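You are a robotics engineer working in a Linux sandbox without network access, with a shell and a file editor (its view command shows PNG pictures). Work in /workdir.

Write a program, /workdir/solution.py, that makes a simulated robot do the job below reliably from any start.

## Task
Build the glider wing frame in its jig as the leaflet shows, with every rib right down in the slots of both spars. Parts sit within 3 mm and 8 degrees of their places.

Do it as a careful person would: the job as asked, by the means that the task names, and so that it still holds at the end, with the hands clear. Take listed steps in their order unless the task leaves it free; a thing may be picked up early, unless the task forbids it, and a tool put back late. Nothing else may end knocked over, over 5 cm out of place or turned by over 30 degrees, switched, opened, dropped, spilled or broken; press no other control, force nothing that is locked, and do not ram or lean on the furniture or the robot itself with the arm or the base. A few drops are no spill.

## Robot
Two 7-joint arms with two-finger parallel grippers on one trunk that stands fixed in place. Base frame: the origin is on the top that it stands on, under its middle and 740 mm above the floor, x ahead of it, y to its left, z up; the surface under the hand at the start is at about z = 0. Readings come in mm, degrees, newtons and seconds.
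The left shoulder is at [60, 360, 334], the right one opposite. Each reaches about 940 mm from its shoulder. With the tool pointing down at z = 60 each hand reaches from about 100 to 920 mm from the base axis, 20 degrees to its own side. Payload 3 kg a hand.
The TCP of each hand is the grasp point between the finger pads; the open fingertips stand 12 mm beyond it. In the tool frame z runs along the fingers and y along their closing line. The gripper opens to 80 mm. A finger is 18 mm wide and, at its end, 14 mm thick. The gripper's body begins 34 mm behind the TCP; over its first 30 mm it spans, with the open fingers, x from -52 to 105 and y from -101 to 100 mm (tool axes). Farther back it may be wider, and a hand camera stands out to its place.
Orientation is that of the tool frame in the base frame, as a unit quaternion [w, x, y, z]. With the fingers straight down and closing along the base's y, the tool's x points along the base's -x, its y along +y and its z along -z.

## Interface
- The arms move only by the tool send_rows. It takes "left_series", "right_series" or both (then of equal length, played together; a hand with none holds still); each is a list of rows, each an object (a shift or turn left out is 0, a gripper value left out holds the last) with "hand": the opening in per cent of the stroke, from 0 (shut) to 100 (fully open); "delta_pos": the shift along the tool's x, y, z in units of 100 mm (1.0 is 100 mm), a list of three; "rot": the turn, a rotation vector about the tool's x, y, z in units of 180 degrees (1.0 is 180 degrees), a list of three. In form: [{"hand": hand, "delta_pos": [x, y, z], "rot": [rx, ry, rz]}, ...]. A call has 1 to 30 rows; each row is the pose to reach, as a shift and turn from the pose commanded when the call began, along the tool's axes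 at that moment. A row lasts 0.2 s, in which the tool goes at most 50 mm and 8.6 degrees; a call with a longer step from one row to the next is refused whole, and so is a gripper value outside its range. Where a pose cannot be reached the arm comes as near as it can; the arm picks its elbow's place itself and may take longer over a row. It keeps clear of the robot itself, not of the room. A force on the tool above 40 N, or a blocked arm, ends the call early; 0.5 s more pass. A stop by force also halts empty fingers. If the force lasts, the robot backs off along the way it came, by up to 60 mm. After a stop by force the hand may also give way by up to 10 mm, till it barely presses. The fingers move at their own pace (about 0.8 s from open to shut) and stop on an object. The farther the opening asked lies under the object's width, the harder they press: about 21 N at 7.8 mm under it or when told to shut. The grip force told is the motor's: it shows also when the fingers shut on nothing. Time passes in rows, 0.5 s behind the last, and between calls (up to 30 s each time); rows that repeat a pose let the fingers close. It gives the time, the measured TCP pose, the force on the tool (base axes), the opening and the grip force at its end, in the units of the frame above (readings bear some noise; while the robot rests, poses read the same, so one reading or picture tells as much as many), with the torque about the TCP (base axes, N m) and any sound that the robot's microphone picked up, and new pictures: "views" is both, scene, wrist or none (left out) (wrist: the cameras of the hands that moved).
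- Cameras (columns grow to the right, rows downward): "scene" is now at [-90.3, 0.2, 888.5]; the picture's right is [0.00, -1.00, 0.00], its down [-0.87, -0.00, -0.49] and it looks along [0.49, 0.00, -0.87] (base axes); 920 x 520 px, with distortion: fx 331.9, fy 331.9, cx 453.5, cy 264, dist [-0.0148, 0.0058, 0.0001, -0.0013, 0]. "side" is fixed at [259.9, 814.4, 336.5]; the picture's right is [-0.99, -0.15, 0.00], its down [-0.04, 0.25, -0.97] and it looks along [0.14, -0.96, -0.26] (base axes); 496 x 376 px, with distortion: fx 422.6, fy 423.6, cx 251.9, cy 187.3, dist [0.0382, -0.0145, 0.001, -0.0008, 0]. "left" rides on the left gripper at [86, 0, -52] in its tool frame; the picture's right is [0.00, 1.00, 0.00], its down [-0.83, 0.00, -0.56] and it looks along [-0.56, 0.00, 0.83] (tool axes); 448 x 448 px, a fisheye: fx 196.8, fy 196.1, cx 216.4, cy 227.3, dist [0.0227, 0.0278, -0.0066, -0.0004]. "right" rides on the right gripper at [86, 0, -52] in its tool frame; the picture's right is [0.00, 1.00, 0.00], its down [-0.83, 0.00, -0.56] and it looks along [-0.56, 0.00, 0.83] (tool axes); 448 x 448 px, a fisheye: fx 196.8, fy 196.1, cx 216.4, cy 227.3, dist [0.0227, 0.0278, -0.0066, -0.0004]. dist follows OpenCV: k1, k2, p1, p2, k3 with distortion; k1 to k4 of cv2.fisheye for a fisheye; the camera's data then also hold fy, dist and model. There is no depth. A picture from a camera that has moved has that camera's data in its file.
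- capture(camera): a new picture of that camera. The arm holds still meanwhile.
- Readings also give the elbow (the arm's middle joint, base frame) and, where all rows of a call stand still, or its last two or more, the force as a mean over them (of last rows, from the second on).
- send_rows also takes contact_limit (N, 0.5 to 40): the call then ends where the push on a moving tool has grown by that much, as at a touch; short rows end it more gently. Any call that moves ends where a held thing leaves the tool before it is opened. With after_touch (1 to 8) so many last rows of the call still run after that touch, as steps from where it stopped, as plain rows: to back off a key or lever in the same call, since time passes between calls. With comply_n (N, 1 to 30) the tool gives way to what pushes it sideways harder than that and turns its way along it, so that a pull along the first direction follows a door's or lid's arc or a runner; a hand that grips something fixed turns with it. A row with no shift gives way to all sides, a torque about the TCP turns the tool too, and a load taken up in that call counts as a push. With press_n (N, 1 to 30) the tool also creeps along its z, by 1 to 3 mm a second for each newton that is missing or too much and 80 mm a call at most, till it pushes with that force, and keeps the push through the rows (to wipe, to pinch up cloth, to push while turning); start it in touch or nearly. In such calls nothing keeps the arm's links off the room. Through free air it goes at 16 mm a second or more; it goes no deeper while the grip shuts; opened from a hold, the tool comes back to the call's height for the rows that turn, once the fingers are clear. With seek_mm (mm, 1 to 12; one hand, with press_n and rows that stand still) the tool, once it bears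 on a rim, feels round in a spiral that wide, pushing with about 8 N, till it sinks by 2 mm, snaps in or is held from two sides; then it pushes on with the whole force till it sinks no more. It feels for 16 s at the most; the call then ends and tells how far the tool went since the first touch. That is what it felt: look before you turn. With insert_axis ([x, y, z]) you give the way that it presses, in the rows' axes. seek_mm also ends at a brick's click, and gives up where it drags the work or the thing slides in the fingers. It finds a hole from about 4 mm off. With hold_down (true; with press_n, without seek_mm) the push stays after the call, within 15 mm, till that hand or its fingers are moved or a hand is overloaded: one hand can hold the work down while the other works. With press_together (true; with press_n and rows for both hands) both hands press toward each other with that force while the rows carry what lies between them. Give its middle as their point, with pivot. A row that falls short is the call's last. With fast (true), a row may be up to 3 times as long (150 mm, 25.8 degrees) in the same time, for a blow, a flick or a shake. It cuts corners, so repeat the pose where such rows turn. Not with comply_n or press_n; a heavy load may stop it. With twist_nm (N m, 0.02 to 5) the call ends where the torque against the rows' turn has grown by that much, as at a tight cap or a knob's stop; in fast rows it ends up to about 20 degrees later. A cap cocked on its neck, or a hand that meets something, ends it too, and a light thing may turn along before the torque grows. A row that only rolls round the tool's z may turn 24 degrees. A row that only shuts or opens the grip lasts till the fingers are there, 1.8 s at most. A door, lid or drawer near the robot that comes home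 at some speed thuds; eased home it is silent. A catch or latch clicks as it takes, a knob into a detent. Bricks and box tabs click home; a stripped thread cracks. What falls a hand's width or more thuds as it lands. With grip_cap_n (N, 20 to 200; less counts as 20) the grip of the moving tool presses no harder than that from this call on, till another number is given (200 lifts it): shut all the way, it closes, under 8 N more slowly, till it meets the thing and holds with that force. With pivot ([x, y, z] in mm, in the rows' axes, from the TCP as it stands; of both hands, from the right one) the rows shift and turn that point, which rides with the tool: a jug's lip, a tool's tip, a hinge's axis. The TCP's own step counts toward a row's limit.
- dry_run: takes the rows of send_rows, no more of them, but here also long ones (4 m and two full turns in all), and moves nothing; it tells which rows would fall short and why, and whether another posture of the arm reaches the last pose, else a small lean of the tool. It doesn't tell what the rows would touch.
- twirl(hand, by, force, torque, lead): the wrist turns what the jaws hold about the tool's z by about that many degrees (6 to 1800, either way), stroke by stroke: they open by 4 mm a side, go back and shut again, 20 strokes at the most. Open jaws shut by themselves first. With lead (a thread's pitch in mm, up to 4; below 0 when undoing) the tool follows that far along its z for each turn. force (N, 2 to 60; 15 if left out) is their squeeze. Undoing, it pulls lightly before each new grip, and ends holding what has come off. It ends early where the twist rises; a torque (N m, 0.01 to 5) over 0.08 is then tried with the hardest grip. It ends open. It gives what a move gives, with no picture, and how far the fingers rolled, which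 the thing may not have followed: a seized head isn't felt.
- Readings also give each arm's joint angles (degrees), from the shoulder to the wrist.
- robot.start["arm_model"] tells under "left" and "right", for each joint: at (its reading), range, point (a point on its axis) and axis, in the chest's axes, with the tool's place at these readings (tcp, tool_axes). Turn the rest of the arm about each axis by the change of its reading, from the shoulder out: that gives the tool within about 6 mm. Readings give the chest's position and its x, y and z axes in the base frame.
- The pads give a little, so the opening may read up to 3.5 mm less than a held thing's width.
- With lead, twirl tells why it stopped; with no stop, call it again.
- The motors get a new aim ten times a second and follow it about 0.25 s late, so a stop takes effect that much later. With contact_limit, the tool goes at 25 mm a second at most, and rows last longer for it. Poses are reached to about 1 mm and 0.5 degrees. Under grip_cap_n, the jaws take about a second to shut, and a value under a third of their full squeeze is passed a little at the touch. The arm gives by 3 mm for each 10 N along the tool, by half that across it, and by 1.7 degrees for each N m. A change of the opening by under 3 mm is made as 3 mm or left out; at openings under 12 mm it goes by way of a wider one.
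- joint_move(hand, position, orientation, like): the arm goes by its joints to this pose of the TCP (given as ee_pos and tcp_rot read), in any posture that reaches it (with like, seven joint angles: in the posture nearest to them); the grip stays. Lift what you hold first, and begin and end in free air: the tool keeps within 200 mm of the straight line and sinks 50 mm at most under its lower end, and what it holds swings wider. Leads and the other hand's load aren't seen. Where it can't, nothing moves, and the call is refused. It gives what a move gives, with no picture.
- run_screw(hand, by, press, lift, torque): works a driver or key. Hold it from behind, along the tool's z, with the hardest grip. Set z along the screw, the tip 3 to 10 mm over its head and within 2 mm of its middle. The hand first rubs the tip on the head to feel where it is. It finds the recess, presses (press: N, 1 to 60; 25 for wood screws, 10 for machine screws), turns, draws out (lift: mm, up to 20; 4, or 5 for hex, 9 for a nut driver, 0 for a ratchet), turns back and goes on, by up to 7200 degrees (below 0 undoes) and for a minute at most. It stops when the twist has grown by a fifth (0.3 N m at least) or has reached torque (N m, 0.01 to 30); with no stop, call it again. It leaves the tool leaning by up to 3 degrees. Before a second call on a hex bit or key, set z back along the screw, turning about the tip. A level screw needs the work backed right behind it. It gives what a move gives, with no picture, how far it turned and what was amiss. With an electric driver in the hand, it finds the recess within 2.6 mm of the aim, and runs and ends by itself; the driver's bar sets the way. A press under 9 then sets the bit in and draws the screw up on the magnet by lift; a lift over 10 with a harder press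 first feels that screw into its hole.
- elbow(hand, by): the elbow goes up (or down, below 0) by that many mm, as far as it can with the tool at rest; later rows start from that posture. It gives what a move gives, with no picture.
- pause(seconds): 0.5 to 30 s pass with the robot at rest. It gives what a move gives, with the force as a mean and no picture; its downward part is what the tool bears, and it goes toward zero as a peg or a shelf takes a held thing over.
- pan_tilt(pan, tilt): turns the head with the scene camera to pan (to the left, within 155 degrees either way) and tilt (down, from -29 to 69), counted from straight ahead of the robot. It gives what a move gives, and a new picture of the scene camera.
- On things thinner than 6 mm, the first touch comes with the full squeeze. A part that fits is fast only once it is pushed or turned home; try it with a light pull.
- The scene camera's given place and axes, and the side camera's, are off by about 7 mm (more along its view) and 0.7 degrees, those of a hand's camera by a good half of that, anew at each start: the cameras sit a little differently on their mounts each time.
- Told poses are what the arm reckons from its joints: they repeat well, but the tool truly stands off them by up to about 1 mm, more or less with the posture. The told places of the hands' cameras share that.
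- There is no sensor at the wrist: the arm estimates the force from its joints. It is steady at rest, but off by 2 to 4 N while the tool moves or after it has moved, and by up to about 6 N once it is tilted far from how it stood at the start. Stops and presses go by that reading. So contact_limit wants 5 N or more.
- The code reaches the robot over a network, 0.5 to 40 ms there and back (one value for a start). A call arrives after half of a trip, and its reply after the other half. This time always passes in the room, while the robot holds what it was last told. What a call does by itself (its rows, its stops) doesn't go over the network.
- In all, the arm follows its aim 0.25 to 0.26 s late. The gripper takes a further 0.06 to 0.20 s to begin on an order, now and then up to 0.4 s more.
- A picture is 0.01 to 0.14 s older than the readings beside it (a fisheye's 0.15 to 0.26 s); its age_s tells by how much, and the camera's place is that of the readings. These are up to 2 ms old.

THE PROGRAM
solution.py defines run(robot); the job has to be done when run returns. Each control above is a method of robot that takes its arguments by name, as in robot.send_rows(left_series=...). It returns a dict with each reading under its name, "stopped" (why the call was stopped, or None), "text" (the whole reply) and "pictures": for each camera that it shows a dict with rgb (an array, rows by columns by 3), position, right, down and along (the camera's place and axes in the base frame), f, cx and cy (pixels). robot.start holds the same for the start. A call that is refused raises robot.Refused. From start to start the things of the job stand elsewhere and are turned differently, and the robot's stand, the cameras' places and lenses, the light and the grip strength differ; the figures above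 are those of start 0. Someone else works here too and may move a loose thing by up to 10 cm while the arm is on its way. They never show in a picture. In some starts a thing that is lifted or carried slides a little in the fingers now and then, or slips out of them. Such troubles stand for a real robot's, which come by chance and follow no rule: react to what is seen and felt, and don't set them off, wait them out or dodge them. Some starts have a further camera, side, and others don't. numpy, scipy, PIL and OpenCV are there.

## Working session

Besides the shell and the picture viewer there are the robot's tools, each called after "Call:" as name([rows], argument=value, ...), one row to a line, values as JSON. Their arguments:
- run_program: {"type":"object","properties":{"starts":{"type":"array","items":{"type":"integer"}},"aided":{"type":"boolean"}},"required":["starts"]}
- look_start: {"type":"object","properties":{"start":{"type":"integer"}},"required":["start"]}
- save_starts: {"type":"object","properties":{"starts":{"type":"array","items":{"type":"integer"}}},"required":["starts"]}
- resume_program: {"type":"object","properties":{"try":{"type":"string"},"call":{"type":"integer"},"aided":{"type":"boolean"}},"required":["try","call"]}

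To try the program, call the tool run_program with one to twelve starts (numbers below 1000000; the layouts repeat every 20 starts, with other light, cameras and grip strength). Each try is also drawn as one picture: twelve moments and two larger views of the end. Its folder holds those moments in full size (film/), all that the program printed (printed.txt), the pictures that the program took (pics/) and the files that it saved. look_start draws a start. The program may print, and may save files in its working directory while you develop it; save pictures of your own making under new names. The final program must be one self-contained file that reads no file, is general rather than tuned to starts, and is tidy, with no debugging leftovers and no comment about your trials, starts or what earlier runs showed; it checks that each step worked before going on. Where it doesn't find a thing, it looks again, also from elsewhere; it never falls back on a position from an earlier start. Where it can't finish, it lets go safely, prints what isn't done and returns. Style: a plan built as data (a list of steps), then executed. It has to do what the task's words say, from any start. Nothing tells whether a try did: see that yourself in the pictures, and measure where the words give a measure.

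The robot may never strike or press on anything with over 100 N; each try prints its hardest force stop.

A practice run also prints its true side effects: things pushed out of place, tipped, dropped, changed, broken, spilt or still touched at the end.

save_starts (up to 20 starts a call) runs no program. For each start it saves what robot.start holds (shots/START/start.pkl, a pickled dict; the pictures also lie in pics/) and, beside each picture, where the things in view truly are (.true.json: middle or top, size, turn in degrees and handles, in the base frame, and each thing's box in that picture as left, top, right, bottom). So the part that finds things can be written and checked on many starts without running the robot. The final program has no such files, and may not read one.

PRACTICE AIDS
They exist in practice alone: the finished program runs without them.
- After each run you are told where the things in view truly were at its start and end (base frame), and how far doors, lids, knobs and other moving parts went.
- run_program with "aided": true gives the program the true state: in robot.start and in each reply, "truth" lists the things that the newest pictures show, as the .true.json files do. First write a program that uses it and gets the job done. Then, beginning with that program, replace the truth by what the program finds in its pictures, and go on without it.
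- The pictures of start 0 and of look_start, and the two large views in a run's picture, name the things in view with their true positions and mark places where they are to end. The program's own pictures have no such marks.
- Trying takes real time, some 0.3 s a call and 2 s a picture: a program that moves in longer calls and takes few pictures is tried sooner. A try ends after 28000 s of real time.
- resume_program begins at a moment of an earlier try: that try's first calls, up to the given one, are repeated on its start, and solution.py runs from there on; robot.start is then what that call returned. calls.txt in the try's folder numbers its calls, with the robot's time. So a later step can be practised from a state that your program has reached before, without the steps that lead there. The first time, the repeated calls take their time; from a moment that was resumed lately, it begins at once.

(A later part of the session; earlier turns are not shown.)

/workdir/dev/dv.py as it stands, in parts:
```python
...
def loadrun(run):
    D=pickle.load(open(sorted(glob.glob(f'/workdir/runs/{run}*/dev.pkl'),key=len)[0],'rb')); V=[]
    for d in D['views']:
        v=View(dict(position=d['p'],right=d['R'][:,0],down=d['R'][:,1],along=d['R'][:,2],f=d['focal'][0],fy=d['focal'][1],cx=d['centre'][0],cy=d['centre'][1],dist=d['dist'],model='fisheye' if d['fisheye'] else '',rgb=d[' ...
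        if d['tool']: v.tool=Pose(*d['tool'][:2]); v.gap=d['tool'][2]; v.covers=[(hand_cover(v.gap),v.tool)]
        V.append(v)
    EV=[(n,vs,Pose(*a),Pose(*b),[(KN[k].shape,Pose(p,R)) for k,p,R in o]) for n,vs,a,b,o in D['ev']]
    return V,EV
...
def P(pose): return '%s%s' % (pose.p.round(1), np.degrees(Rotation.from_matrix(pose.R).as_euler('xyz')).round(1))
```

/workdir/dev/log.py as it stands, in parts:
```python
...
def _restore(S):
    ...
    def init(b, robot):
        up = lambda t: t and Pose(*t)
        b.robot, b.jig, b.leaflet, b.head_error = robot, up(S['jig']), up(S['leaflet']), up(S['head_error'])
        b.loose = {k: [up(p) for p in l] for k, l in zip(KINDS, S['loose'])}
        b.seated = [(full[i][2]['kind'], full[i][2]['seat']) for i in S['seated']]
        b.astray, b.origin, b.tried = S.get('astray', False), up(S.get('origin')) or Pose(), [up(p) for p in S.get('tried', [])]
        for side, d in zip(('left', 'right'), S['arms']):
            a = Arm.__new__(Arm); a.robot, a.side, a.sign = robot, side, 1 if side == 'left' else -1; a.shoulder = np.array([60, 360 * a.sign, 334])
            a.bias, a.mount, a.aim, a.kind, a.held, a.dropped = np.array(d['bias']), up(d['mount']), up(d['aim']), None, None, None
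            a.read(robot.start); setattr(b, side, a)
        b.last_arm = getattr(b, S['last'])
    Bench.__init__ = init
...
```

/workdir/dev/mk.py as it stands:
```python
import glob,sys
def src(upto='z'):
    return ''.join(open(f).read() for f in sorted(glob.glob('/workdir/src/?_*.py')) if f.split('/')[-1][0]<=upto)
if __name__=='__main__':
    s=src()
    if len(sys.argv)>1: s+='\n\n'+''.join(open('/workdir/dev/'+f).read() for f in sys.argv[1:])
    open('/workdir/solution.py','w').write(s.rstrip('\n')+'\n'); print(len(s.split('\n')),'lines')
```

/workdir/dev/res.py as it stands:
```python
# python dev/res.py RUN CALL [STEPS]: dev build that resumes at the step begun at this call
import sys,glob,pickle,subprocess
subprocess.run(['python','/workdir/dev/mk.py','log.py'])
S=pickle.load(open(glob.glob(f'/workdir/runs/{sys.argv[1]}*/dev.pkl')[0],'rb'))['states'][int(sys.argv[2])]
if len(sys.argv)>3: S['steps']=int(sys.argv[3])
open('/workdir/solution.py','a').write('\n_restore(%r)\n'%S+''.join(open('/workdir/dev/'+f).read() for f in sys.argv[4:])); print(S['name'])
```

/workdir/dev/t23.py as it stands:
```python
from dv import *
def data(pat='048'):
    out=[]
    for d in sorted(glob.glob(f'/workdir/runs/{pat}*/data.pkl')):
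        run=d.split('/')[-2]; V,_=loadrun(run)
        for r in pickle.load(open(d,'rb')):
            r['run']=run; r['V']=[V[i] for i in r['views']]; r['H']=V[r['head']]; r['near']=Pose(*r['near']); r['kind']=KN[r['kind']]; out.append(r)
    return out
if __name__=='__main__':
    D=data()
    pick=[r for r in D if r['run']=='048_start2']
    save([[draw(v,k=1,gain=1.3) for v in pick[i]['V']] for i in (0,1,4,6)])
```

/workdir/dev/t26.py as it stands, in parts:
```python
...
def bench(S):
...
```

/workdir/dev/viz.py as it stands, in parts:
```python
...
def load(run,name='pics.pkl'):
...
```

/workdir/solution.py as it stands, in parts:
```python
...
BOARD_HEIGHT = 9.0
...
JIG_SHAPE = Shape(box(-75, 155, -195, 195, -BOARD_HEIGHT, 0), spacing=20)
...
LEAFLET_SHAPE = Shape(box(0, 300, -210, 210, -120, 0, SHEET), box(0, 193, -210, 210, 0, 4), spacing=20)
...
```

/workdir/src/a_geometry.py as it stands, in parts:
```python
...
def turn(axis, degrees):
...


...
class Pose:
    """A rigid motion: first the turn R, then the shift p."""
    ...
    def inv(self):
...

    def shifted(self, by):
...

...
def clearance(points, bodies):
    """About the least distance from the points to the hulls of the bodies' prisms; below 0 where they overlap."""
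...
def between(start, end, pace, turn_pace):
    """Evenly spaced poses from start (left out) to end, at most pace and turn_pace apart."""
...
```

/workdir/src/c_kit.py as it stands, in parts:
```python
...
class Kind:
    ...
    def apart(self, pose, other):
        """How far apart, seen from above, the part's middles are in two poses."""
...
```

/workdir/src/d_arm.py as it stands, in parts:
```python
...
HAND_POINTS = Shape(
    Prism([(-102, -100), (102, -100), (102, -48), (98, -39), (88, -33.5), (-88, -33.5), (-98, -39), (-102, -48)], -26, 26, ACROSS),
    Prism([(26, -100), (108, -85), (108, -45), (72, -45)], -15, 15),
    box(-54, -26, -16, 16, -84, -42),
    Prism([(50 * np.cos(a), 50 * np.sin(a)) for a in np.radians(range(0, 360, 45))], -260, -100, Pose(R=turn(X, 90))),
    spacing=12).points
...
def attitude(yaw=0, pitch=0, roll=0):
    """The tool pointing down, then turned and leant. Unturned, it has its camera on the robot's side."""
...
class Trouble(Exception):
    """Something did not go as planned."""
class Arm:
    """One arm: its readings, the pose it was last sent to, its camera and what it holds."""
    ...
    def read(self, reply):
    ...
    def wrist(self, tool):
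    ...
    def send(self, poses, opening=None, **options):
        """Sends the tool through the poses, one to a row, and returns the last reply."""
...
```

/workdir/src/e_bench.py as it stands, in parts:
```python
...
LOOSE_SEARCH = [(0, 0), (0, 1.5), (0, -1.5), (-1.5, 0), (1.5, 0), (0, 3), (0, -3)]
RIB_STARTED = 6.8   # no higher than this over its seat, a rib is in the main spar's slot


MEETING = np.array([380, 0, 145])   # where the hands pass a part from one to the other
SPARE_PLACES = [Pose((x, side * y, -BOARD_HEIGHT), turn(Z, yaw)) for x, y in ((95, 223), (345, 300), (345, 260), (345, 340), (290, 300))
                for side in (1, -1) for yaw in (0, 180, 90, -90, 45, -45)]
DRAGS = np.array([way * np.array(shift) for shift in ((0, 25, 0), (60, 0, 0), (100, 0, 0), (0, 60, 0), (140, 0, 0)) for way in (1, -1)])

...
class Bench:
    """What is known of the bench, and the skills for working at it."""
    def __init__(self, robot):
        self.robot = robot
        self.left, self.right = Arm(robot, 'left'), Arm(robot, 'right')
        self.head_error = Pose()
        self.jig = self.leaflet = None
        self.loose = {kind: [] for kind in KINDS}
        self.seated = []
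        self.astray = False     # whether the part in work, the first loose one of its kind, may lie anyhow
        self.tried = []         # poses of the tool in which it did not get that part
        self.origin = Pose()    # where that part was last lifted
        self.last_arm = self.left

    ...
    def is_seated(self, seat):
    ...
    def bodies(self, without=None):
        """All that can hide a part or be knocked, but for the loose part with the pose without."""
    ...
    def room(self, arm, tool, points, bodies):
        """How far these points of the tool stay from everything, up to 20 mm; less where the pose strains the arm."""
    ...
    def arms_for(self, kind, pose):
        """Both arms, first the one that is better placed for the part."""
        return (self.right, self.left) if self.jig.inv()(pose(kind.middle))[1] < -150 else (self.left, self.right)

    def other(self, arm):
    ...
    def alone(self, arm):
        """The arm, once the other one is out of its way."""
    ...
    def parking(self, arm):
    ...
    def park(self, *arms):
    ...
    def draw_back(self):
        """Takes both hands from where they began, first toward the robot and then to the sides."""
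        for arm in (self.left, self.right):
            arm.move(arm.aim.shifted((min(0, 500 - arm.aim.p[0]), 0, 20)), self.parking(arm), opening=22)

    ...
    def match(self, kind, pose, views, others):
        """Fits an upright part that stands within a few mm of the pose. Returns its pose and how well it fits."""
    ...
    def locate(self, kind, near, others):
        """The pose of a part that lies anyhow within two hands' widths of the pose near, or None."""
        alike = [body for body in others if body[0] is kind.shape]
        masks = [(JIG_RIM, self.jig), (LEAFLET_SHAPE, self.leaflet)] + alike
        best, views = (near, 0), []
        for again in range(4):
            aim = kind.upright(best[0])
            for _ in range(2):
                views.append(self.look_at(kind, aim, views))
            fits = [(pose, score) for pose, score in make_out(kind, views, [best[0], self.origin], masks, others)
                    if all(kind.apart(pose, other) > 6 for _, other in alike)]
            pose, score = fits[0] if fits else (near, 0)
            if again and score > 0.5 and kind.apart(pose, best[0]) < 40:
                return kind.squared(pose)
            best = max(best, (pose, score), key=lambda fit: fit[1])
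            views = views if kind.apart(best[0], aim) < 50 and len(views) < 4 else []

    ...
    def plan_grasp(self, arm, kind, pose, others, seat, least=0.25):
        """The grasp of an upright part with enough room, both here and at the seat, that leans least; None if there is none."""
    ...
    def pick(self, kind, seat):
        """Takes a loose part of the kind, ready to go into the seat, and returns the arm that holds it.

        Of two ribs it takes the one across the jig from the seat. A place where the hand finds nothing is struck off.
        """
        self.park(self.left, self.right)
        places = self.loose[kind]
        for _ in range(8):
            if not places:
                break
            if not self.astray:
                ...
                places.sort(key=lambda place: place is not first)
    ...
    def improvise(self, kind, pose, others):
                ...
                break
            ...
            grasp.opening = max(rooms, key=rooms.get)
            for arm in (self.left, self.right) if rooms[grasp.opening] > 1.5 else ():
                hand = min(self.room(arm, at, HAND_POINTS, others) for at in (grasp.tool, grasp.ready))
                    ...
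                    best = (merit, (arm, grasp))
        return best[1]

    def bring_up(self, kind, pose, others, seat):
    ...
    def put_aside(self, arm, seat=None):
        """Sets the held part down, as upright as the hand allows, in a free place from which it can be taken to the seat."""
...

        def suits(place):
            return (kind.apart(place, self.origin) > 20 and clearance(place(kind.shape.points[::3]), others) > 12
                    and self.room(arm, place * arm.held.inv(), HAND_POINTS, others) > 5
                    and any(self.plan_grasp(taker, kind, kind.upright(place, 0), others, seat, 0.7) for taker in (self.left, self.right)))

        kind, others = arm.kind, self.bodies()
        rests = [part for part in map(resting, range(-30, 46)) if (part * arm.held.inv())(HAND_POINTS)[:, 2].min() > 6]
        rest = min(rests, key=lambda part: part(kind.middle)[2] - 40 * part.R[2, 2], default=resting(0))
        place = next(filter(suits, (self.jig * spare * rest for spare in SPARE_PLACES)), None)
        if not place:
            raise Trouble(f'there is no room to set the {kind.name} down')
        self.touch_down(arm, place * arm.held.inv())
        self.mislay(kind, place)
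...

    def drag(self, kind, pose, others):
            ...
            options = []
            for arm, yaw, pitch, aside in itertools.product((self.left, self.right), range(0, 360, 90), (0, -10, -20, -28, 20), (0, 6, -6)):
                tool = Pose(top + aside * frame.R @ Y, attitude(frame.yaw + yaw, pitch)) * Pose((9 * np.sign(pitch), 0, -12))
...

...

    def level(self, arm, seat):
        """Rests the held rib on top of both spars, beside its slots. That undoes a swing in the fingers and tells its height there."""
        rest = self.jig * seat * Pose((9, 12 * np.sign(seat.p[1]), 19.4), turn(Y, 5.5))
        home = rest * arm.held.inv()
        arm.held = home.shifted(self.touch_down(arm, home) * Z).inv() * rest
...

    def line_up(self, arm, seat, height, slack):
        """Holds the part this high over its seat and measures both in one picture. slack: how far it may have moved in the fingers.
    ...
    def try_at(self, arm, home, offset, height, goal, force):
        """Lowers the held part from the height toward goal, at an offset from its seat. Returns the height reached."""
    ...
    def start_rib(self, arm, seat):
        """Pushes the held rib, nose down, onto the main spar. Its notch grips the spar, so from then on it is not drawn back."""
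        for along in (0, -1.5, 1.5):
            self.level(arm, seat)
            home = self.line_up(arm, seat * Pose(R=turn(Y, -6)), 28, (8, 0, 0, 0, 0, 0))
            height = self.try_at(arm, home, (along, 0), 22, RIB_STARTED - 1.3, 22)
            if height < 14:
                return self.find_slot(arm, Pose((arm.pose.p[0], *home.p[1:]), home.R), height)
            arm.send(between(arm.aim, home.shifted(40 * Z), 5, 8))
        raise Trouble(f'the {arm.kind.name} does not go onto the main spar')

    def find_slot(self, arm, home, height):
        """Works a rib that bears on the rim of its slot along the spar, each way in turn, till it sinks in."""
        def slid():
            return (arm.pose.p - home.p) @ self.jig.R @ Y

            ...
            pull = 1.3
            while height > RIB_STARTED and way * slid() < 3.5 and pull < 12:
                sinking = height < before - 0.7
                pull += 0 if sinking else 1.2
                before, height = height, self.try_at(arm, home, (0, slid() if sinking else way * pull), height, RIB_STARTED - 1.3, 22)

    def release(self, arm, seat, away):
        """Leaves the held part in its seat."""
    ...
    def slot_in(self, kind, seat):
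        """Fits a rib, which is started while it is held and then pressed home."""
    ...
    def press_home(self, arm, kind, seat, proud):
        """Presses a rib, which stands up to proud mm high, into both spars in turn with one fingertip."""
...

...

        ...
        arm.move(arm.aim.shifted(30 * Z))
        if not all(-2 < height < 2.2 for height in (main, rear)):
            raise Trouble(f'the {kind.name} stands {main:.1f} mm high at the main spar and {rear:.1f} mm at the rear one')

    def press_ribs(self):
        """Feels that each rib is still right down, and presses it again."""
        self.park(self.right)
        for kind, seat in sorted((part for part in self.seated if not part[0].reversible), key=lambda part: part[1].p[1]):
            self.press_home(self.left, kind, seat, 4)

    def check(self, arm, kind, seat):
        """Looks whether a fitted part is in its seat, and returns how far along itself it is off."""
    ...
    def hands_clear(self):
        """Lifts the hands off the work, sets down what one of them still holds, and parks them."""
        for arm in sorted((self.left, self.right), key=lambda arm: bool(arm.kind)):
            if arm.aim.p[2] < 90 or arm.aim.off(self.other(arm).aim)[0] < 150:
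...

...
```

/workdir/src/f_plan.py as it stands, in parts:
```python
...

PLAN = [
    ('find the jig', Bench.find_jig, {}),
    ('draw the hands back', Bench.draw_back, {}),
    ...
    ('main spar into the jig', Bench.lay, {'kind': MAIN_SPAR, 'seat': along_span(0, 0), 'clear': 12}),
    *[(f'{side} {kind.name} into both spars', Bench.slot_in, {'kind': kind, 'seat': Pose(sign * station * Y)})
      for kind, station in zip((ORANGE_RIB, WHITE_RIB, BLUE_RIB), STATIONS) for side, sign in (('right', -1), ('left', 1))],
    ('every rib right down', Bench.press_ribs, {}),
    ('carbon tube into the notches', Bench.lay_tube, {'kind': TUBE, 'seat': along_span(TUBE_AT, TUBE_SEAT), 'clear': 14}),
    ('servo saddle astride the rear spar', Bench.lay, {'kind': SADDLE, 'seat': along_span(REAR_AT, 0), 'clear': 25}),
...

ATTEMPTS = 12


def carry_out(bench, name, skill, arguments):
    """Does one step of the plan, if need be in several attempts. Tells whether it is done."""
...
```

```bash
cd /workdir; for f in runs/04[3-9]*/log.txt runs/05*/log.txt; do awk -v f=$f '/ level /{lv=1} lv&&/ home /{h=1;lv=0;n=0;buf="";next} h&&/ press /{n++; split($0,a,"-> "); split(a[2],b," "); if(n==1) first=b[1]+0; if(n<=5) buf=buf"\n"substr($0,1,170); if(b[1]+0<=6.8||n>=5){ if(first>9.6) print f buf; h=0}}' $f; done | head -80
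```

```text
runs/043_start22/log.txt
 556.9     press 257,-256 -> 12.9 | 19.5/-1 17.4/3 16.3/5 15.4/9 13.7/14 13.5/17 13.2/21 12.9/22 13.2/1 | xy [ 0.27 -0.25]
 564.7     press 257,-257 -> 11.8 | 13.0/6 12.9/12 12.8/15 12.3/21 12.1/22 11.8/24 12.1/-0 | xy [-0.4 -0.4]
 571.6     press 257,-257 -> 11.1 | 11.9/7 11.8/12 11.7/15 11.4/21 11.1/22 11.3/1 | xy [ 0.2 -0.2]
 579.4     press 257,-257 -> 9.3 | 11.2/6 11.1/12 10.9/15 10.7/21 9.8/20 9.3/23 9.7/0 | xy [ 0.09 -0.2 ]
 586.3     press 257,-258 -> 9.3 | 9.5/6 9.5/10 9.4/16 9.3/21 9.3/24 9.7/0 | xy [ 0.19 -0.1 ]
runs/043_start25/log.txt
 652.2     press 258,94 -> 13.5 | 18.8/1 17.3/5 15.7/8 14.4/13 14.2/17 14.0/21 13.5/23 13.7/2 | xy [-0.28  0.34]
 662.0     press 257,95 -> 9.0 | 13.5/7 13.4/13 12.9/19 12.5/21 12.1/21 10.8/21 9.2/19 9.0/24 9.4/-1 | xy [-0.3  0.7]
 667.9     press 257,95 -> 8.5 | 9.0/8 8.9/14 8.7/19 8.5/23 8.1/-3 | xy [-0.1  0.4]
 671.8     press 257,92 -> 4.8 | 7.3/-0 4.8/-0 4.6/-0 | xy [0.   2.64]
runs/051_start8/log.txt
 584.6     press 263,-256 -> 11.4 | 20.6/2 20.4/9 20.1/13 17.1/13 13.7/13 11.5/14 11.4/20 11.4/22 11.8/1 | xy [-0.15 -0.24]
 591.8     press 263,-256 -> 11.4 | 11.6/6 11.5/11 11.4/17 11.4/21 11.4/23 11.7/-0 | xy [-0.1 -0.2]
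 599.0     press 262,-253 -> 11.5 | 11.8/3 11.7/10 11.6/15 11.6/19 11.5/23 11.9/-1 | xy [-0.1  -1.24]
 607.1     press 262,-252 -> 11.3 | 11.6/4 11.5/10 11.5/16 11.4/20 11.4/21 11.3/25 11.7/-1 | xy [-0.1  -1.74]
 614.2     press 262,-251 -> 11.4 | 11.7/3 11.5/10 11.5/15 11.4/20 11.4/23 11.7/1 | xy [-0.1  -2.64]
```

```bash
cd /workdir; python - <<'E'
p='/workdir/src/e_bench.py'; s=open(p).read()
def rep(old,new):
    global s
    assert s.count(old)==1,old; s=s.replace(old,new)
rep("""RIB_STARTED = 6.8   # no higher than this over its seat, a rib is in the main spar's slot


""","""RIB_STARTED = 6.8   # no higher than this over its seat, a rib is in the main spar's slot
RIB_ASTRIDE = 10.5  # no higher than this, it has the spar in its notch
""")
rep("""SPARE_PLACES = [Pose((x, side * y, -BOARD_HEIGHT), turn(Z, yaw)) for x, y in ((95, 223), (345, 300), (345, 260), (345, 340), (290, 300))
                for side in (1, -1) for yaw in (0, 180, 90, -90, 45, -45)]
""","""SPARE_PLACES = [Pose((x, side * y, z), turn(Z, yaw))
                for x, y, z in ((95, 223, -BOARD_HEIGHT), (345, 300, -BOARD_HEIGHT), (345, 260, -BOARD_HEIGHT), (345, 340, -BOARD_HEIGHT),
                                (290, 300, -BOARD_HEIGHT), (110, 2, 0), (-40, 2, 0))
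                for side in (1, -1) for yaw in (0, 180, 90, -90, 45, -45)]
""")
rep("""        def suits(place):
            return (kind.apart(place, self.origin) > 20 and clearance(place(kind.shape.points[::3]), others) > 12
                    and self.room(arm, place * arm.held.inv(), HAND_POINTS, others) > 5
                    and any(self.plan_grasp(taker, kind, kind.upright(place, 0), others, seat, 0.7) for taker in (self.left, self.right)))

        kind, others = arm.kind, self.bodies()
""","""        def free(place):
            points = place(kind.shape.points[::3])
            return (clearance(points + Z, others) > 0 and clearance(points, [body for body in others if body[0] is not JIG_SHAPE]) > 12
                    and self.room(arm, place * arm.held.inv(), HAND_POINTS, others) > 5)

        def handy(place):
            upright = kind.upright(place, place(kind.shape.points)[:, 2].min())
            return kind.apart(place, self.origin) > 20 and any(self.plan_grasp(taker, kind, upright, others, seat, 0.7) for taker in self.arms)

        kind, others = arm.kind, self.bodies()
""")
rep("""        place = next(filter(suits, (self.jig * spare * rest for spare in SPARE_PLACES)), None)
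        if not place:
            raise Trouble(f'there is no room to set the {kind.name} down')
""","""        places = list(filter(free, (self.jig * spare * rest for spare in SPARE_PLACES)))
        if not places:
            raise Trouble(f'there is no room to set the {kind.name} down')
        place = next(filter(handy, places), places[0])
""")
rep("""        self.left, self.right = Arm(robot, 'left'), Arm(robot, 'right')
""","""        self.arms = self.left, self.right = Arm(robot, 'left'), Arm(robot, 'right')
""")
s=s.replace("in (self.left, self.right) if rooms","in self.arms if rooms").replace("product((self.left, self.right),","product(self.arms,").replace("for arm in (self.left, self.right):","for arm in self.arms:").replace("sorted((self.left, self.right), key","sorted(self.arms, key").replace("self.park(self.left, self.right)","self.park(*self.arms)")
rep("""        return (self.right, self.left) if self.jig.inv()(pose(kind.middle))[1] < -150 else (self.left, self.right)
""","""        return self.arms[::-1] if self.jig.inv()(pose(kind.middle))[1] < -150 else self.arms
""")
rep("""    def level(self, arm, seat):
        \"\"\"Rests the held rib on top of both spars, beside its slots. That undoes a swing in the fingers and tells its height there.\"\"\"
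        rest = self.jig * seat * Pose((9, 12 * np.sign(seat.p[1]), 19.4), turn(Y, 5.5))
""","""    def level(self, arm, beside):
        \"\"\"Rests the held rib on top of both spars, beside its slots. That undoes a swing in the fingers and tells its height there.\"\"\"
        rest = self.jig * beside * Pose((9, 0, 19.4), turn(Y, 5.5))
""")
rep("""        \"\"\"Pushes the held rib, nose down, onto the main spar. Its notch grips the spar, so from then on it is not drawn back.\"\"\"
        for along in (0, -1.5, 1.5):
            self.level(arm, seat)
            home = self.line_up(arm, seat * Pose(R=turn(Y, -6)), 28, (8, 0, 0, 0, 0, 0))
            height = self.try_at(arm, home, (along, 0), 22, RIB_STARTED - 1.3, 22)
            if height < 14:
                return self.find_slot(arm, Pose((arm.pose.p[0], *home.p[1:]), home.R), height)
            arm.send(between(arm.aim, home.shifted(40 * Z), 5, 8))
""","""        \"\"\"Pushes the held rib, nose down, onto the main spar. Its notch grips the spar, so from then on it is not drawn back.

        Its place along itself is measured beside the station, where the printed line of the same colour is not behind it.
        \"\"\"
        beside, nose_down = seat.shifted(12 * np.sign(seat.p[1]) * Y), Pose(R=turn(Y, -6))
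        for along in (0, -1.5, 1.5):
            self.level(arm, beside)
            self.line_up(arm, beside * nose_down, 28, (12, 0, 0, 0, 0, 0))
            home = self.line_up(arm, seat * nose_down, 28, (1, 0, 0, 0, 0, 0))
            height = self.try_at(arm, home, (along, 0), 22, RIB_STARTED - 1.3, 22)
            if height < 14 and self.find_slot(arm, Pose((arm.pose.p[0], *home.p[1:]), home.R), height) < RIB_ASTRIDE:
                return
            arm.send(between(arm.aim, home.shifted(40 * Z), 5, 8))
""")
rep("""        \"\"\"Works a rib that bears on the rim of its slot along the spar, each way in turn, till it sinks in.\"\"\"
""","""        \"\"\"Works a rib that bears on the rim of its slot along the spar, each way in turn, till it sinks in. Returns its height.\"\"\"
""")
rep("""way * slid() < 3.5 and pull < 12:""","""way * slid() < 3.5 and pull < (12 if height < RIB_ASTRIDE else 2):""")
rep("""                before, height = height, self.try_at(arm, home, (0, slid() if sinking else way * pull), height, RIB_STARTED - 1.3, 22)
""","""                before, height = height, self.try_at(arm, home, (0, slid() if sinking else way * pull), height, RIB_STARTED - 1.3, 22)
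        return height
""")
rep("""        if not all(-2 < height < 2.2 for height in (main, rear)):
            raise Trouble""","""        if not -2 < main < RIB_ASTRIDE:
            self.check(arm, kind, seat)
        if not all(-2 < height < 2.2 for height in (main, rear)):
            raise Trouble""")
open(p,'w').write(s)
p='/workdir/dev/log.py'; s=open(p).read()
rep("""        b.last_arm = getattr(b, S['last'])""","""        b.last_arm = getattr(b, S['last']); b.arms = b.left, b.right""")
open(p,'w').write(s)
p='/workdir/dev/t26.py'; s=open(p).read()
rep("""    return b
""","""    b.arms=b.left,b.right
    for a in b.arms: a.aim=a.pose=b.parking(a)
    return b
""")
open(p,'w').write(s)
E
grep -n "self.left, self.right\|self.right, self.left" src/*.py; grep -n "press " runs/051_start8/log.txt | sed -n '/ 6[3-9][0-9]\./p' | head -20 | cut -c1-200; grep -n "TROUBLE" runs/051_start8/log.txt | head
```

```text
src/e_bench.py:38:        self.arms = self.left, self.right = Arm(robot, 'left'), Arm(robot, 'right')
182: 631.2     press 262,-248 -> 11.5 | 12.8/0 11.7/5 11.6/12 11.5/17 11.5/22 11.5/22 12.0/0 | xy [-0.3  -4.54]
184: 640.7     press 262,-247 -> 11.4 | 13.6/0 11.7/2 11.5/8 11.5/14 11.4/20 11.4/21 11.4/25 12.0/-1 | xy [-0.3  -5.24]
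185: 650.5     press 262,-246 -> 11.7 | 14.2/-0 12.0/2 11.9/7 11.8/14 11.8/20 11.7/21 11.7/22 11.9/-0 | xy [-0.3  -6.34]
186: 660.3     press 262,-245 -> 11.7 | 15.6/0 12.6/1 12.0/5 11.9/10 11.8/16 11.7/20 11.7/24 12.0/0 | xy [-0.2  -7.54]
193: 670.2     press 262,-244 -> 11.6 | 16.8/0 14.7/2 12.0/2 11.8/10 11.7/13 11.7/19 11.6/22 12.0/2 | xy [-0.1  -8.44]
194: 676.6     press 263,-258 -> 11.2 | 11.4/7 11.3/13 11.3/16 11.2/22 11.5/-2 | xy [0.3  1.66]
195: 683.8     press 263,-259 -> 11.2 | 11.4/7 11.3/11 11.2/17 11.2/20 11.2/22 11.5/-6 | xy [0.4  2.56]
196: 691.1     press 263,-261 -> 11.3 | 11.6/8 11.4/13 11.4/17 11.4/20 11.3/22 11.6/-5 | xy [0.2  3.46]
199: 698.5     press 263,-262 -> 11.2 | 11.6/5 11.6/11 11.4/17 11.2/20 11.2/22 11.6/-6 | xy [0.4  4.26]
291: 914.0 TROUBLE the blue rib stands 8.8 mm high at the main spar and 5.1 mm at the rear one
303:1027.8 TROUBLE the blue rib stands 9.0 mm high at the main spar and 7.5 mm at the rear one
315:1149.4 TROUBLE the blue rib stands 8.8 mm high at the main spar and 7.5 mm at the rear one
327:1266.0 TROUBLE the blue rib stands 8.2 mm high at the main spar and 5.4 mm at the rear one
339:1383.3 TROUBLE the blue rib stands 8.9 mm high at the main spar and 7.6 mm at the rear one
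351:1499.6 TROUBLE the blue rib stands 8.9 mm high at the main spar and 7.7 mm at the rear one
363:1615.0 TROUBLE the blue rib stands 8.9 mm high at the main spar and 7.1 mm at the rear one
375:1730.0 TROUBLE the blue rib stands 8.7 mm high at the main spar and 5.2 mm at the rear one
387:1843.2 TROUBLE the blue rib stands 8.4 mm high at the main spar and 5.4 mm at the rear one
399:1956.8 TROUBLE the blue rib stands 8.9 mm high at the main spar and 7.5 mm at the rear one
```

```bash
cd /workdir; python - <<'E'
p='/workdir/src/e_bench.py'; s=open(p).read()
def rep(old,new):
    global s
    assert s.count(old)==1,old; s=s.replace(old,new)
rep("if not -2 < main < RIB_ASTRIDE:","if not -2 < main < RIB_STARTED:")
rep("""    def press_ribs(self):
        \"\"\"Feels that each rib is still right down, and presses it again.\"\"\"
        self.park(self.right)
        for kind, seat in sorted((part for part in self.seated if not part[0].reversible), key=lambda part: part[1].p[1]):
            self.press_home(self.left, kind, seat, 4)
""","""    def press_ribs(self, ribs):
        \"\"\"Feels that each rib is still right down, and presses it again.\"\"\"
        for kind, seat in ribs:
            if not self.is_seated(seat):
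                self.slot_in(kind, seat)
        for kind, seat in sorted(ribs, key=lambda rib: rib[1].p[1]):
            self.press_home(self.alone(self.left), kind, seat, 4)
""")
rep("score > 0.5 and kind.apart(pose, best[0]) < 40","score > 0.45 and kind.apart(pose, best[0]) < 40")
open(p,'w').write(s)
p='/workdir/src/f_plan.py'; s=open(p).read()
rep("""PLAN = [
""","""RIBS = [(kind, Pose(side * station * Y)) for kind, station in zip((ORANGE_RIB, WHITE_RIB, BLUE_RIB), STATIONS) for side in (-1, 1)]

PLAN = [
""")
rep("""    *[(f'{side} {kind.name} into both spars', Bench.slot_in, {'kind': kind, 'seat': Pose(sign * station * Y)})
      for kind, station in zip((ORANGE_RIB, WHITE_RIB, BLUE_RIB), STATIONS) for side, sign in (('right', -1), ('left', 1))],
    ('every rib right down', Bench.press_ribs, {}),
""","""    *[(f'{"left" if seat.p[1] > 0 else "right"} {kind.name} into both spars', Bench.slot_in, {'kind': kind, 'seat': seat}) for kind, seat in RIBS],
    ('every rib right down', Bench.press_ribs, {'ribs': RIBS}),
""")
rep("""]


ATTEMPTS = 12""","""]
ATTEMPTS = 12""")
open(p,'w').write(s)
E
python dev/res.py 051_start8 365 2; cd dev; cat > t35.py <<'E'
# spare places for each kind at the time it is carried
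from t26 import bench
from dv import *
import time
for run in sys.argv[1:]:
    D=pickle.load(open(glob.glob(f'/workdir/runs/{run}*/dev.pkl')[0],'rb'))
    for S in D['states'].values():
        step=[s for s in PLAN if s[0]==S['name']][0]
        if 'kind' not in step[2]: continue
        b=bench(S); k=step[2]['kind']
        if not b.loose[k]: continue
        b.origin=b.loose[k].pop(0); out=[]
        for arm in b.arms:
            arm.kind=k; arm.held=Pose(k.grip,attitude(0,k.leans[0][0])).inv(); t=time.time()
            b.touch_down=lambda a,tool: out.append((a.side,P(b.jig.inv()*tool*a.held)))
            b.mislay=lambda *a: None; arm.let_go=lambda *a: None
            n=[0]; pg=Bench.plan_grasp
            def spy(*a):
                r=pg(b,*a); n[0]=bool(r); return r
            b.plan_grasp=spy
            try: b.put_aside(arm); out.append((n[0],round(time.time()-t,1)))
            except Trouble as e: out.append(str(e))
        print(run,S['name'][:16],out,flush=True)
E
python t35.py 051_start28 051_start35
```

```text
1751 lines
right blue rib into both spars
051_start28 rear spar into t [('left', '[110.   2.   0.][  0.   0. -90.]'), (True, 1.7), ('right', '[110.   2.   0.][ 0.  0. 90.]'), (True, 1.0)]
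051_start28 main spar into t [('left', '[  95. -223.   -9.][-0.  0.  0.]'), (True, 0.3), ('right', '[ 290. -300.   -9.][  0.   0. -45.]'), (True, 0.6)]
051_start28 right orange rib [('left', '[ 55. 223.  -9.][-0.  0. -0.]'), (True, 0.1), ('right', '[ 55. 223.  -9.][-0.  0. -0.]'), (True, 0.1)]
051_start28 left orange rib  [('left', '[ 55. 223.  -9.][-0.  0. -0.]'), (True, 0.1), ('right', '[ 55. 223.  -9.][-0.  0. -0.]'), (True, 0.1)]
051_start28 right white rib  [('left', '[ 59. 223.  -9.][-0.  0. -0.]'), (True, 0.1), ('right', '[ 59. 223.  -9.][-0.  0. -0.]'), (True, 0.1)]
051_start28 left white rib i [('left', '[ 59. 223.  -9.][-0.  0. -0.]'), (True, 0.1), ('right', '[ 59. 223.  -9.][-0.  0. -0.]'), (True, 0.1)]
051_start28 right blue rib i [('left', '[ 63. 223.  -9.][-0.  0. -0.]'), (True, 0.1), ('right', '[ 63. 223.  -9.][-0.  0. -0.]'), (True, 0.1)]
051_start28 left blue rib in [('left', '[ 63. 223.  -9.][-0.  0. -0.]'), (True, 0.1), ('right', '[ 63. 223.  -9.][-0.  0. -0.]'), (True, 0.1)]
051_start28 carbon tube into [('left', '[ 95. 223.  -9.][-0.  0.  0.]'), (True, 0.3), ('right', '[ 95. 223.  -9.][-0.  0.  0.]'), (True, 0.3)]
051_start28 servo saddle ast [('left', '[345. 300.  -9.][  0.   0. -90.]'), (True, 0.2), ('right', '[ 345. -300.   -9.][ 0.  0. 90.]'), (True, 0.2)]
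051_start28 servo saddle ast [('left', '[345. 300.  -9.][  0.   0. -90.]'), (True, 0.2), ('right', '[ 345. -300.   -9.][ 0.  0. 90.]'), (True, 0.3)]
051_start35 rear spar into t [('left', '[110.   2.  -0.][  0.   0. -90.]'), (True, 1.7), ('right', '[110.   2.  -0.][ 0.  0. 90.]'), (True, 1.8)]
051_start35 main spar into t [('left', '[ 95. 223.  -9.][0. 0. 0.]'), (True, 0.4), ('right', '[ 95. 223.  -9.][0. 0. 0.]'), (True, 0.4)]
051_start35 right orange rib [('left', '[ 55. 223.  -9.][-0.  0.  0.]'), (True, 0.2), ('right', '[ 55. 223.  -9.][-0.  0.  0.]'), (True, 0.2)]
051_start35 right orange rib [('left', '[ 55. 223.  -9.][-0.  0.  0.]'), (True, 0.2), ('right', '[ 55. 223.  -9.][-0.  0.  0.]'), (True, 0.2)]
051_start35 left orange rib  [('left', '[ 55. 223.  -9.][-0.  0.  0.]'), (True, 0.1), ('right', '[ 55. 223.  -9.][-0.  0.  0.]'), (True, 0.1)]
051_start35 right white rib  [('left', '[ 59. 223.  -9.][-0.  0.  0.]'), (True, 0.1), ('right', '[ 59. 223.  -9.][-0.  0.  0.]'), (True, 0.1)]
051_start35 left white rib i [('left', '[ 59. 223.  -9.][-0.  0.  0.]'), (True, 0.1), ('right', '[ 59. 223.  -9.][-0.  0.  0.]'), (True, 0.1)]
051_start35 right blue rib i [('left', '[ 63. 223.  -9.][-0.  0.  0.]'), (True, 0.1), ('right', '[ 63. 223.  -9.][-0.  0.  0.]'), (True, 0.1)]
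051_start35 left blue rib in [('left', '[ 63. 223.  -9.][-0.  0.  0.]'), (True, 0.1), ('right', '[ 63. 223.  -9.][-0.  0.  0.]'), (True, 0.1)]
051_start35 carbon tube into [('left', '[ 95. 223.  -9.][0. 0. 0.]'), (True, 0.3), ('right', '[ 95. 223.  -9.][0. 0. 0.]'), (True, 0.3)]
051_start35 servo saddle ast [('left', '[345. 300.  -9.][  0.   0. -90.]'), (True, 0.2), ('right', '[ 345. -300.   -9.][ 0.  0. 90.]'), (True, 0.3)]
```

Call:
resume_program(try="051_start8", call=365, aided=true)

```text
start 8: the program ran to its end; ended at 726 s after 147 calls; force stops 0; side effects: none; picture: runs/052_start8/film.png
truly, at the start (base frame, mm): main spar middle [521.0, -105.0, 20.0], turned -90.0 degrees; rear spar middle [485.0, -105.0, 17.0], turned -90.0 degrees; wing rib middle [367.0, 240.0, 22.0], turned -90.0 degrees; wing rib middle [375.0, 195.0, 24.0], turned -90.0 degrees; wing rib middle [371.0, 150.0, 23.0], turned -90.0 degrees; wing rib middle [371.0, -360.0, 23.0], turned -90.0 degrees; wing rib middle [367.0, -405.0, 22.0], turned -90.0 degrees; wing rib middle [375.0, -450.0, 24.0], turned -90.0 degrees; carbon tube middle [449.0, -105.0, 14.0], turned -90.0 degrees; servo saddle middle [624.0, -374.0, 20.0], turned -41.0 degrees; leaflet middle [637.0, -94.0, 133.0], turned -91.0 degrees; balsa carton middle [500.0, 370.0, 30.0], turned 0.0 degrees; film carton middle [500.0, -580.0, 30.0], turned -180.0 degrees
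truly, at the end (base frame, mm): main spar middle [255.0, -105.0, 19.0], turned -90.0 degrees; rear spar middle [317.0, -105.0, 16.0], turned -90.0 degrees; wing rib middle [287.0, -256.0, 23.0], turned -90.0 degrees; wing rib middle [295.0, -135.0, 26.0], turned -90.0 degrees; wing rib middle [291.0, -195.0, 24.0], turned -90.0 degrees; wing rib middle [291.0, -15.0, 24.0], turned -90.0 degrees; wing rib middle [287.0, 44.0, 23.0], turned -90.0 degrees; wing rib middle [295.0, -75.0, 26.0], turned -90.0 degrees; carbon tube middle [449.0, -105.0, 14.0], turned -90.0 degrees; servo saddle middle [624.0, -374.0, 20.0], turned -41.0 degrees; balsa carton middle [500.0, 370.0, 30.0], turned 0.0 degrees; leaflet middle [637.0, -94.0, 133.0], turned -91.0 degrees; clip-in motor middle [524.0, 616.0, 35.0], turned -90.0 degrees
The wing frame is built.
```

```bash
cd /workdir; cut -c1-220 runs/052_start8/log.txt | grep -vE "STEP|grasp"
```

```text
 543.0     refine blue rib v [0] [335.3 239.6   8. ][-0.1 -0.   0.1] step [-0.07 -0.11  0.32 -0.09 -0.01 -0.11] share 0.90
 543.0     refine blue rib v [0] [396.7 240.3   4.6][ -0.  -0. 179.] step [ 0.24  0.45  0.48 -0.03 -0.01 -0.01] share 0.35
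 543.0     refine blue rib v [0] [335.3 239.6   8. ][-0.1 -0.   0.1] step [-0.13 -0.11  0.18 -0.09 -0.01 -0.03] share 0.89
 543.0     refine blue rib v [0] [398.  241.4   3.1][ -0.1  -0.  179.2] step [-0.51 -0.31 -0.43 -0.06 -0.    0.11] share 0.37
 543.0     refine blue rib v [0] [393.  242.2   4.6][ -0.  -0. 175.] step [ 0.27  0.23 -0.09 -0.02 -0.   -0.33] share 0.37
 543.0     refine blue rib v [0] [335.3 239.6   7.9][-0.1 -0.   0.1] step [-0.11 -0.41  0.78 -0.09 -0.01 -0.03] share 0.90
 543.0     refine blue rib v [0] [335.3 239.6   8. ][-0.1 -0.   0.1] step [-0.21  0.22 -0.29 -0.09 -0.   -0.03] share 0.89
 543.0     refine blue rib v [0] [395.6 239.2   7.1][ -0.   -0.  177.8] step [ 0.56  0.07 -0.11 -0.01 -0.01 -0.68] share 0.34
 543.0     refine blue rib v [0] [394.6 233.4   9.8][  0.   -0.  170.2] step [ 0.69  0.5   0.35  0.04 -0.   -0.26] share 0.40
 543.0     refine blue rib v [0] [335.3 239.6   8. ][-0.1 -0.   0.1] step [ 0.11 -0.09 -0.21 -0.08 -0.01  0.14] share 0.90
 551.3     refine blue rib v [1] [335.3 240.1   8. ][-0.1 -0.   0.1] step [ 0.05  0.05  0.01  0.03 -0.   -0.05] share 0.99
 558.3   took blue rib gap 5.6 slip [-0.26  0.    0.48  0.   -0.26  0.  ] call 13
 571.9     press 271,-267 -> -0.6 | 11.8/-1 9.5/0 6.3/-0 3.0/-0 0.4/-0 -0.5/4 -0.6/9 0.5/0 | xy [ 0.43 -0.39]
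 573.0   level [ 3.9 -0.  28.9][-0.  14.3 -0. ]
 575.2     refine blue rib v [2] [ 254.  -267.6   37.8][-0.2 -5.8  0. ] step [ 0.05  0.08 -0.   -0.09  0.    0.02] share 0.80
 575.2     refine frame v [2] [ 255.6 -105.3    9.1][0.  0.  0.1] step [ 0.33 -0.09  0.13  0.    0.    0.13] share 0.74
 575.2   home [ 257.4 -267.4   38.4][0.1 8.3 0.1] gap 5.6 call 27
 577.4     refine blue rib v [3] [ 255.2 -254.8   37.2][ 0.2 -6.   0.1] step [ 0.01  0.    0.   -0.03  0.01  0.03] share 0.81
 577.4     refine frame v [3] [ 255.8 -105.4    9.4][0.  0.  0.1] step [ 0.58 -0.22  0.39  0.   -0.    0.09] share 0.74
 577.4   home [ 257.6 -255.6   38.6][0.1 8.2 0.1] gap 5.6 call 29
 588.2     press 258,-256 -> 4.7 | 19.6/2 18.4/6 17.4/9 15.1/13 13.5/15 10.1/15 7.7/16 6.3/16 4.7/15 5.0/2 | xy [ 0.08 -0.03]
 602.3     press 319,-250 -> 2.8 | 12.7/-1 9.1/-1 6.2/0 3.6/2 3.6/3 2.8/4 4.0/-0 | xy [ 0.55 -0.3 ]
 616.8     press 252,-250 -> 1.0 | 6.0/0 3.2/-1 2.4/4 1.7/8 1.5/13 1.3/17 1.0/21 3.0/-1 | xy [ 1.25 -0.29]
 630.5     press 319,-250 -> -0.9 | 3.0/1 0.1/4 0.0/7 -0.2/13 -0.8/17 -0.9/20 0.5/1 | xy [ 0.35 -0.1 ]
 641.8     refine blue rib v [4] [ 335.4 -404.7    8.4][ 0.1  0.  -0.2] step [0.12 0.02 0.11 0.07 0.02 0.05] share 0.77
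 641.8     refine blue rib v [4] [ 395.7 -403.4    9. ][   0.    -0.  -178.5] step [ 0.24 -0.31  0.32  0.02 -0.01  0.09] share 0.37
 641.8     refine blue rib v [4] [ 335.4 -404.8    8.3][ 0.1  0.  -0.2] step [0.23 0.44 0.51 0.09 0.02 0.13] share 0.78
 641.8     refine blue rib v [4] [ 396.8 -405.6    5.2][  -0.    -0.  -178.7] step [ 0.18 -0.1   0.16 -0.   -0.    0.06] share 0.35
 641.8     refine blue rib v [4] [ 396.5 -402.6    6.6][  -0.     0.  -171.7] step [-0.35  0.39 -0.01 -0.    0.   -0.1 ] share 0.33
 641.8     refine blue rib v [4] [ 335.4 -404.8    8.3][ 0.1  0.  -0.2] step [-0.11  0.83  1.1   0.07  0.01 -0.08] share 0.78
 641.8     refine blue rib v [4] [ 335.4 -404.8    8.3][ 0.   0.  -0.2] step [0.14 0.24 0.33 0.05 0.01 0.14] share 0.77
 641.8     refine blue rib v [4] [ 395.6 -404.3    7.6][   0.    -0.  -178.5] step [ 0.24 -0.13 -0.1   0.01 -0.01 -0.04] share 0.32
 641.8     refine blue rib v [4] [ 396.3 -401.4    8.2][   0.     0.  -171.4] step [-0.45  0.42  0.24  0.    0.   -0.15] share 0.33
 641.8     refine blue rib v [4] [ 335.7 -404.3    9.2][ 0.  -0.  -0.2] step [-0.4   0.25 -0.52  0.01 -0.02 -1.19] share 0.76
 647.3     refine blue rib v [5] [ 335.4 -405.3    8.3][ 0.   0.  -0.4] step [-0.01  0.13  0.   -0.04 -0.01 -0.02] share 0.90
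 654.4   took blue rib gap 5.6 slip [-0.27  0.   -0.46  0.    0.    0.  ] call 87
 668.5     press 271,57 -> -0.3 | 11.5/0 8.7/-1 4.8/-0 2.7/-1 0.0/-1 -0.3/7 -0.3/9 0.0/-1 | xy [0.19 0.2 ]
 669.7   level [ 3.8 -0.  30.2][-0. 14. -0.]
 671.9     refine blue rib v [6] [255.6  56.2  37.2][-0.2 -5.7  0.2] step [-0.05  0.02 -0.04  0.03  0.01 -0.09] share 0.90
 671.9     refine frame v [6] [ 255.3 -105.8    9. ][ 0.   0.  -0.4] step [ 0.   -0.55 -0.04  0.    0.   -0.37] share 0.48
 671.9   home [256.9  56.2  39.4][-0.   8.  -0.3] gap 5.6 call 102
 674.0     refine blue rib v [7] [255.3  45.3  36.9][-0.2 -5.7  0.1] step [ 0.    0.02 -0.04  0.01  0.01 -0.07] share 0.90
 674.0     refine frame v [7] [ 255.6 -105.7    9.1][ 0.   0.  -0.3] step [ 0.31 -0.46  0.1   0.   -0.   -0.35] share 0.48
 674.0   home [257.1  44.3  39.6][-0.1  8.  -0.2] gap 5.6 call 104
 683.7    !! moved wing rib [295.0, -75.0, 25.0] -90.0 -> [295.0, -76.0, 28.0] -90.0 2
 683.7     press 257,44 -> 5.4 | 19.6/0 17.5/2 16.3/8 14.7/11 12.8/11 10.4/13 6.9/13 5.4/14 6.4/1 | xy [-0.11 -0.02]
 696.3     press 319,50 -> 1.7 | 12.0/-2 9.7/-1 7.1/0 4.6/1 1.7/0 3.4/-2 | xy [-0.22  0.4 ]
 703.7    !! moved wing rib [295.0, -76.0, 28.0] -90.0 -> [295.0, -75.0, 25.0] -90.0 1
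 710.4     press 252,50 -> -0.6 | 6.3/0 3.1/-1 2.5/6 1.2/11 -0.5/15 -0.6/19 -0.6/22 1.1/-0 | xy [-0.12  0.21]
 723.8     press 319,50 -> -0.6 | 2.2/-1 -0.1/0 -0.4/7 -0.5/14 -0.6/19 -0.6/22 0.6/-1 | xy [-0.22  0.6 ]
 725.6 END cpu 10
```

```bash
cd /workdir/dev; cat t_sad.py | head -30; cat > t36.py <<'E'
from t26 import bench
from dv import *
import re,ast
res=[]
for d in sorted(glob.glob('/workdir/runs/0[45]*/dev.pkl')):
    run=d.split('/')[-2]
    if run[:3]<'043': continue
    D=pickle.load(open(d,'rb')); S=[s for s in D['states'].values() if s['leaflet']]
    if not S: continue
    b=bench(S[-1])
    for l in open(d[:-7]+'trace.txt'):
        m=re.match(r'(\d+) (\w+) ([\d.]+) (\[.*?\]) (\[.*?\]) elbow (\[.*?\]) (\[.*?\])',l)
        if not m: continue
        n,h=int(m[1]),m[2]; p,q,e,j=[np.array(ast.literal_eval(m[i])) for i in (4,5,6,7)]
        if p[0]<440: continue
        tool=Pose(p,Rotation.from_quat([*q[1:],q[0]]).as_matrix()); arm=getattr(b,h)
        flange,axis=tool((0,0,-210)),tool.R[:,2]
        # true wrist: 88 mm off the tool axis, in the plane of the forearm
        a6=tool.R@turn(Z,0)@X
        w=arm.wrist(tool); c=clearance([w],[(LEAFLET_SHAPE,b.leaflet)])
        if c<165: res.append((round(c),run,n,h,p.round().tolist(),j.round().tolist(),w.round().tolist()))
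seen=set()
for r in sorted(res):
    if (r[1],r[3],r[2]//15) in seen: continue
    seen.add((r[1],r[3],r[2]//15)); print(r)
    if len(seen)>25: break
E
python t36.py; python - <<'E'
import pickle
s=pickle.load(open('/workdir/shots/0/start.pkl','rb'))
import pprint; pprint.pprint(s['arm_model']['right'],width=200)
E
```

```text
from fake import *
rng=np.random.default_rng(0)
b,T=bench(0); b.seated=[(a['kind'],a['seat']) for n,f,a in PLAN if 'kind' in a and a['kind'] is not SADDLE]; b.right.gap=34
from collections import Counter
C=Counter()
def take(arm,kind,g,play): arm.held=g.held; b.g=g
b.take=take; b.set_down=lambda arm,pose: None
for i in range(150):
    p=b.leaflet((rng.uniform(-60,135),-rng.uniform(245,345),0)); pose=Pose(p,turn(Z,rng.uniform(0,180)))
    g=b.plan_grasp(b.right,SADDLE,pose,b.fixed(),along_span(62,0)); e=None
    if not g:
        t=time.time()
        try: e=b.set_aside(b.right,SADDLE,pose,b.fixed(),along_span(62,0))
        except Trouble: pass
        print(b.leaflet.inv()(p),round(pose.yaw),e and (pose.to(e)[5].round(),e.p-pose.p,P(b.g.tool*Pose(R=turn(Y,180)))),'%.1fs'%(time.time()-t))
    try: v=b.viewpoint(b.right,SADDLE,pose)
    except Trouble: v=None; print('no view',b.leaflet.inv()(p),round(pose.yaw))
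    C[bool(g),bool(e),bool(v)]+=1
print(C)
(107, '043_start24', 75, 'right', [781.0, -367.0, 107.0], [-2.0, 46.0, 1.0, 84.0, -1.0, 50.0, -90.0], [692.0, -366.0, 316.0])
(137, '043_start25', 667, 'right', [674.0, -342.0, 33.0], [11.0, 43.0, -14.0, 101.0, 35.0, 52.0, -144.0], [620.0, -400.0, 247.0])
(143, '043_start23', 630, 'right', [651.0, -337.0, 33.0], [19.0, 37.0, -16.0, 116.0, 19.0, 29.0, -89.0], [562.0, -340.0, 243.0])
(151, '051_start30', 661, 'right', [673.0, -319.0, 20.0], [9.0, 40.0, -6.0, 112.0, 40.0, 27.0, -99.0], [565.0, -362.0, 216.0])
(154, '051_start24', 716, 'right', [676.0, -325.0, 20.0], [22.0, 44.0, -24.0, 107.0, 66.0, 45.0, -129.0], [572.0, -396.0, 210.0])
(155, '051_start31', 723, 'right', [626.0, -335.0, 34.0], [14.0, 35.0, -13.0, 118.0, 30.0, 34.0, -132.0], [551.0, -366.0, 247.0])
(155, '051_start32', 449, 'right', [736.0, -399.0, 141.0], [1.0, 35.0, -5.0, 97.0, 4.0, 48.0, -119.0], [649.0, -394.0, 351.0])
(156, '051_start32', 450, 'right', [736.0, -399.0, 141.0], [1.0, 35.0, -5.0, 97.0, 4.0, 48.0, -120.0], [649.0, -394.0, 351.0])
(157, '048_start13', 439, 'right', [632.0, -328.0, 34.0], [2.0, 34.0, 1.0, 120.0, 22.0, 26.0, -102.0], [541.0, -361.0, 240.0])
(158, '043_start23', 629, 'right', [651.0, -336.0, 78.0], [20.0, 32.0, -17.0, 117.0, 16.0, 34.0, -87.0], [564.0, -340.0, 289.0])
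(158, '043_start24', 70, 'left', [856.0, 237.0, 122.0], [6.0, 60.0, 1.0, 58.0, 13.0, 55.0, 115.0], [747.0, 289.0, 316.0])
(159, '043_start26', 72, 'left', [733.0, 254.0, 82.0], [1.0, 49.0, 10.0, 80.0, -6.0, 65.0, 12.0], [698.0, 267.0, 307.0])
(160, '051_start24', 250, 'left', [812.0, 250.0, 94.0], [2.0, 55.0, 6.0, 71.0, 12.0, 54.0, 89.0], [723.0, 306.0, 295.0])
(160, '051_start24', 255, 'left', [812.0, 250.0, 92.0], [2.0, 55.0, 6.0, 71.0, 11.0, 54.0, 89.0], [724.0, 306.0, 295.0])
(161, '051_start32', 500, 'left', [779.0, 290.0, 109.0], [-12.0, 49.0, 22.0, 83.0, -21.0, 53.0, -100.0], [692.0, 299.0, 319.0])
(161, '051_start32', 1101, 'right', [725.0, -393.0, 82.0], [5.0, 45.0, -13.0, 90.0, 24.0, 58.0, 37.0], [667.0, -428.0, 300.0])
(163, '051_start24', 232, 'left', [799.0, 296.0, 110.0], [-10.0, 52.0, 21.0, 76.0, -20.0, 56.0, -102.0], [711.0, 304.0, 320.0])
(164, '051_start28', 747, 'right', [600.0, -407.0, 18.0], [17.0, 35.0, -19.0, 125.0, 28.0, 24.0, -70.0], [513.0, -400.0, 229.0])
(164, '051_start28', 750, 'right', [599.0, -407.0, 18.0], [17.0, 35.0, -19.0, 125.0, 28.0, 24.0, -70.0], [512.0, -400.0, 229.0])
(164, '051_start32', 401, 'left', [751.0, 292.0, 109.0], [-5.0, 42.0, 13.0, 92.0, -12.0, 47.0, -122.0], [663.0, 300.0, 319.0])
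(164, '051_start32', 407, 'left', [751.0, 291.0, 109.0], [-5.0, 42.0, 13.0, 92.0, -12.0, 48.0, -122.0], [663.0, 299.0, 319.0])
{'at': [4.82, 2.63, 3.26, 115.6, -0.17, 61.75, 8.11],
 'axis': [[0.0, 0.0, 1.0], [-0.0841, 0.9965, 0.0], [0.0458, 0.0039, 0.9989], [-0.1406, 0.9901, 0.0026], [0.8721, 0.1251, -0.473], [-0.142, 0.9899, 0.0], [0.0004, 0.0001, -1.0]],
 'point': [[60.0, -360.0, 0.0], [60.0, -360.0, 0.0], [74.5, -358.8, 315.7], [156.1, -347.2, 311.9], [529.6, -293.9, 203.0], [529.6, -293.9, 203.0], [616.8, -281.4, 96.0]],
 'range': [[-164.0, 164.0], [-99.0, 99.0], [-164.0, 164.0], [6.0, 174.0], [-164.0, 164.0], [-33.0, 179.0], [-209.0, 119.0]],
 'slides': [False, False, False, False, False, False, False],
 'tcp': [616.8, -281.3, -4.0],
 'tool_axes': [[-1.0, -0.0009, -0.0004], [-0.0009, 1.0, 0.0001], [0.0004, 0.0001, -1.0]]}
```

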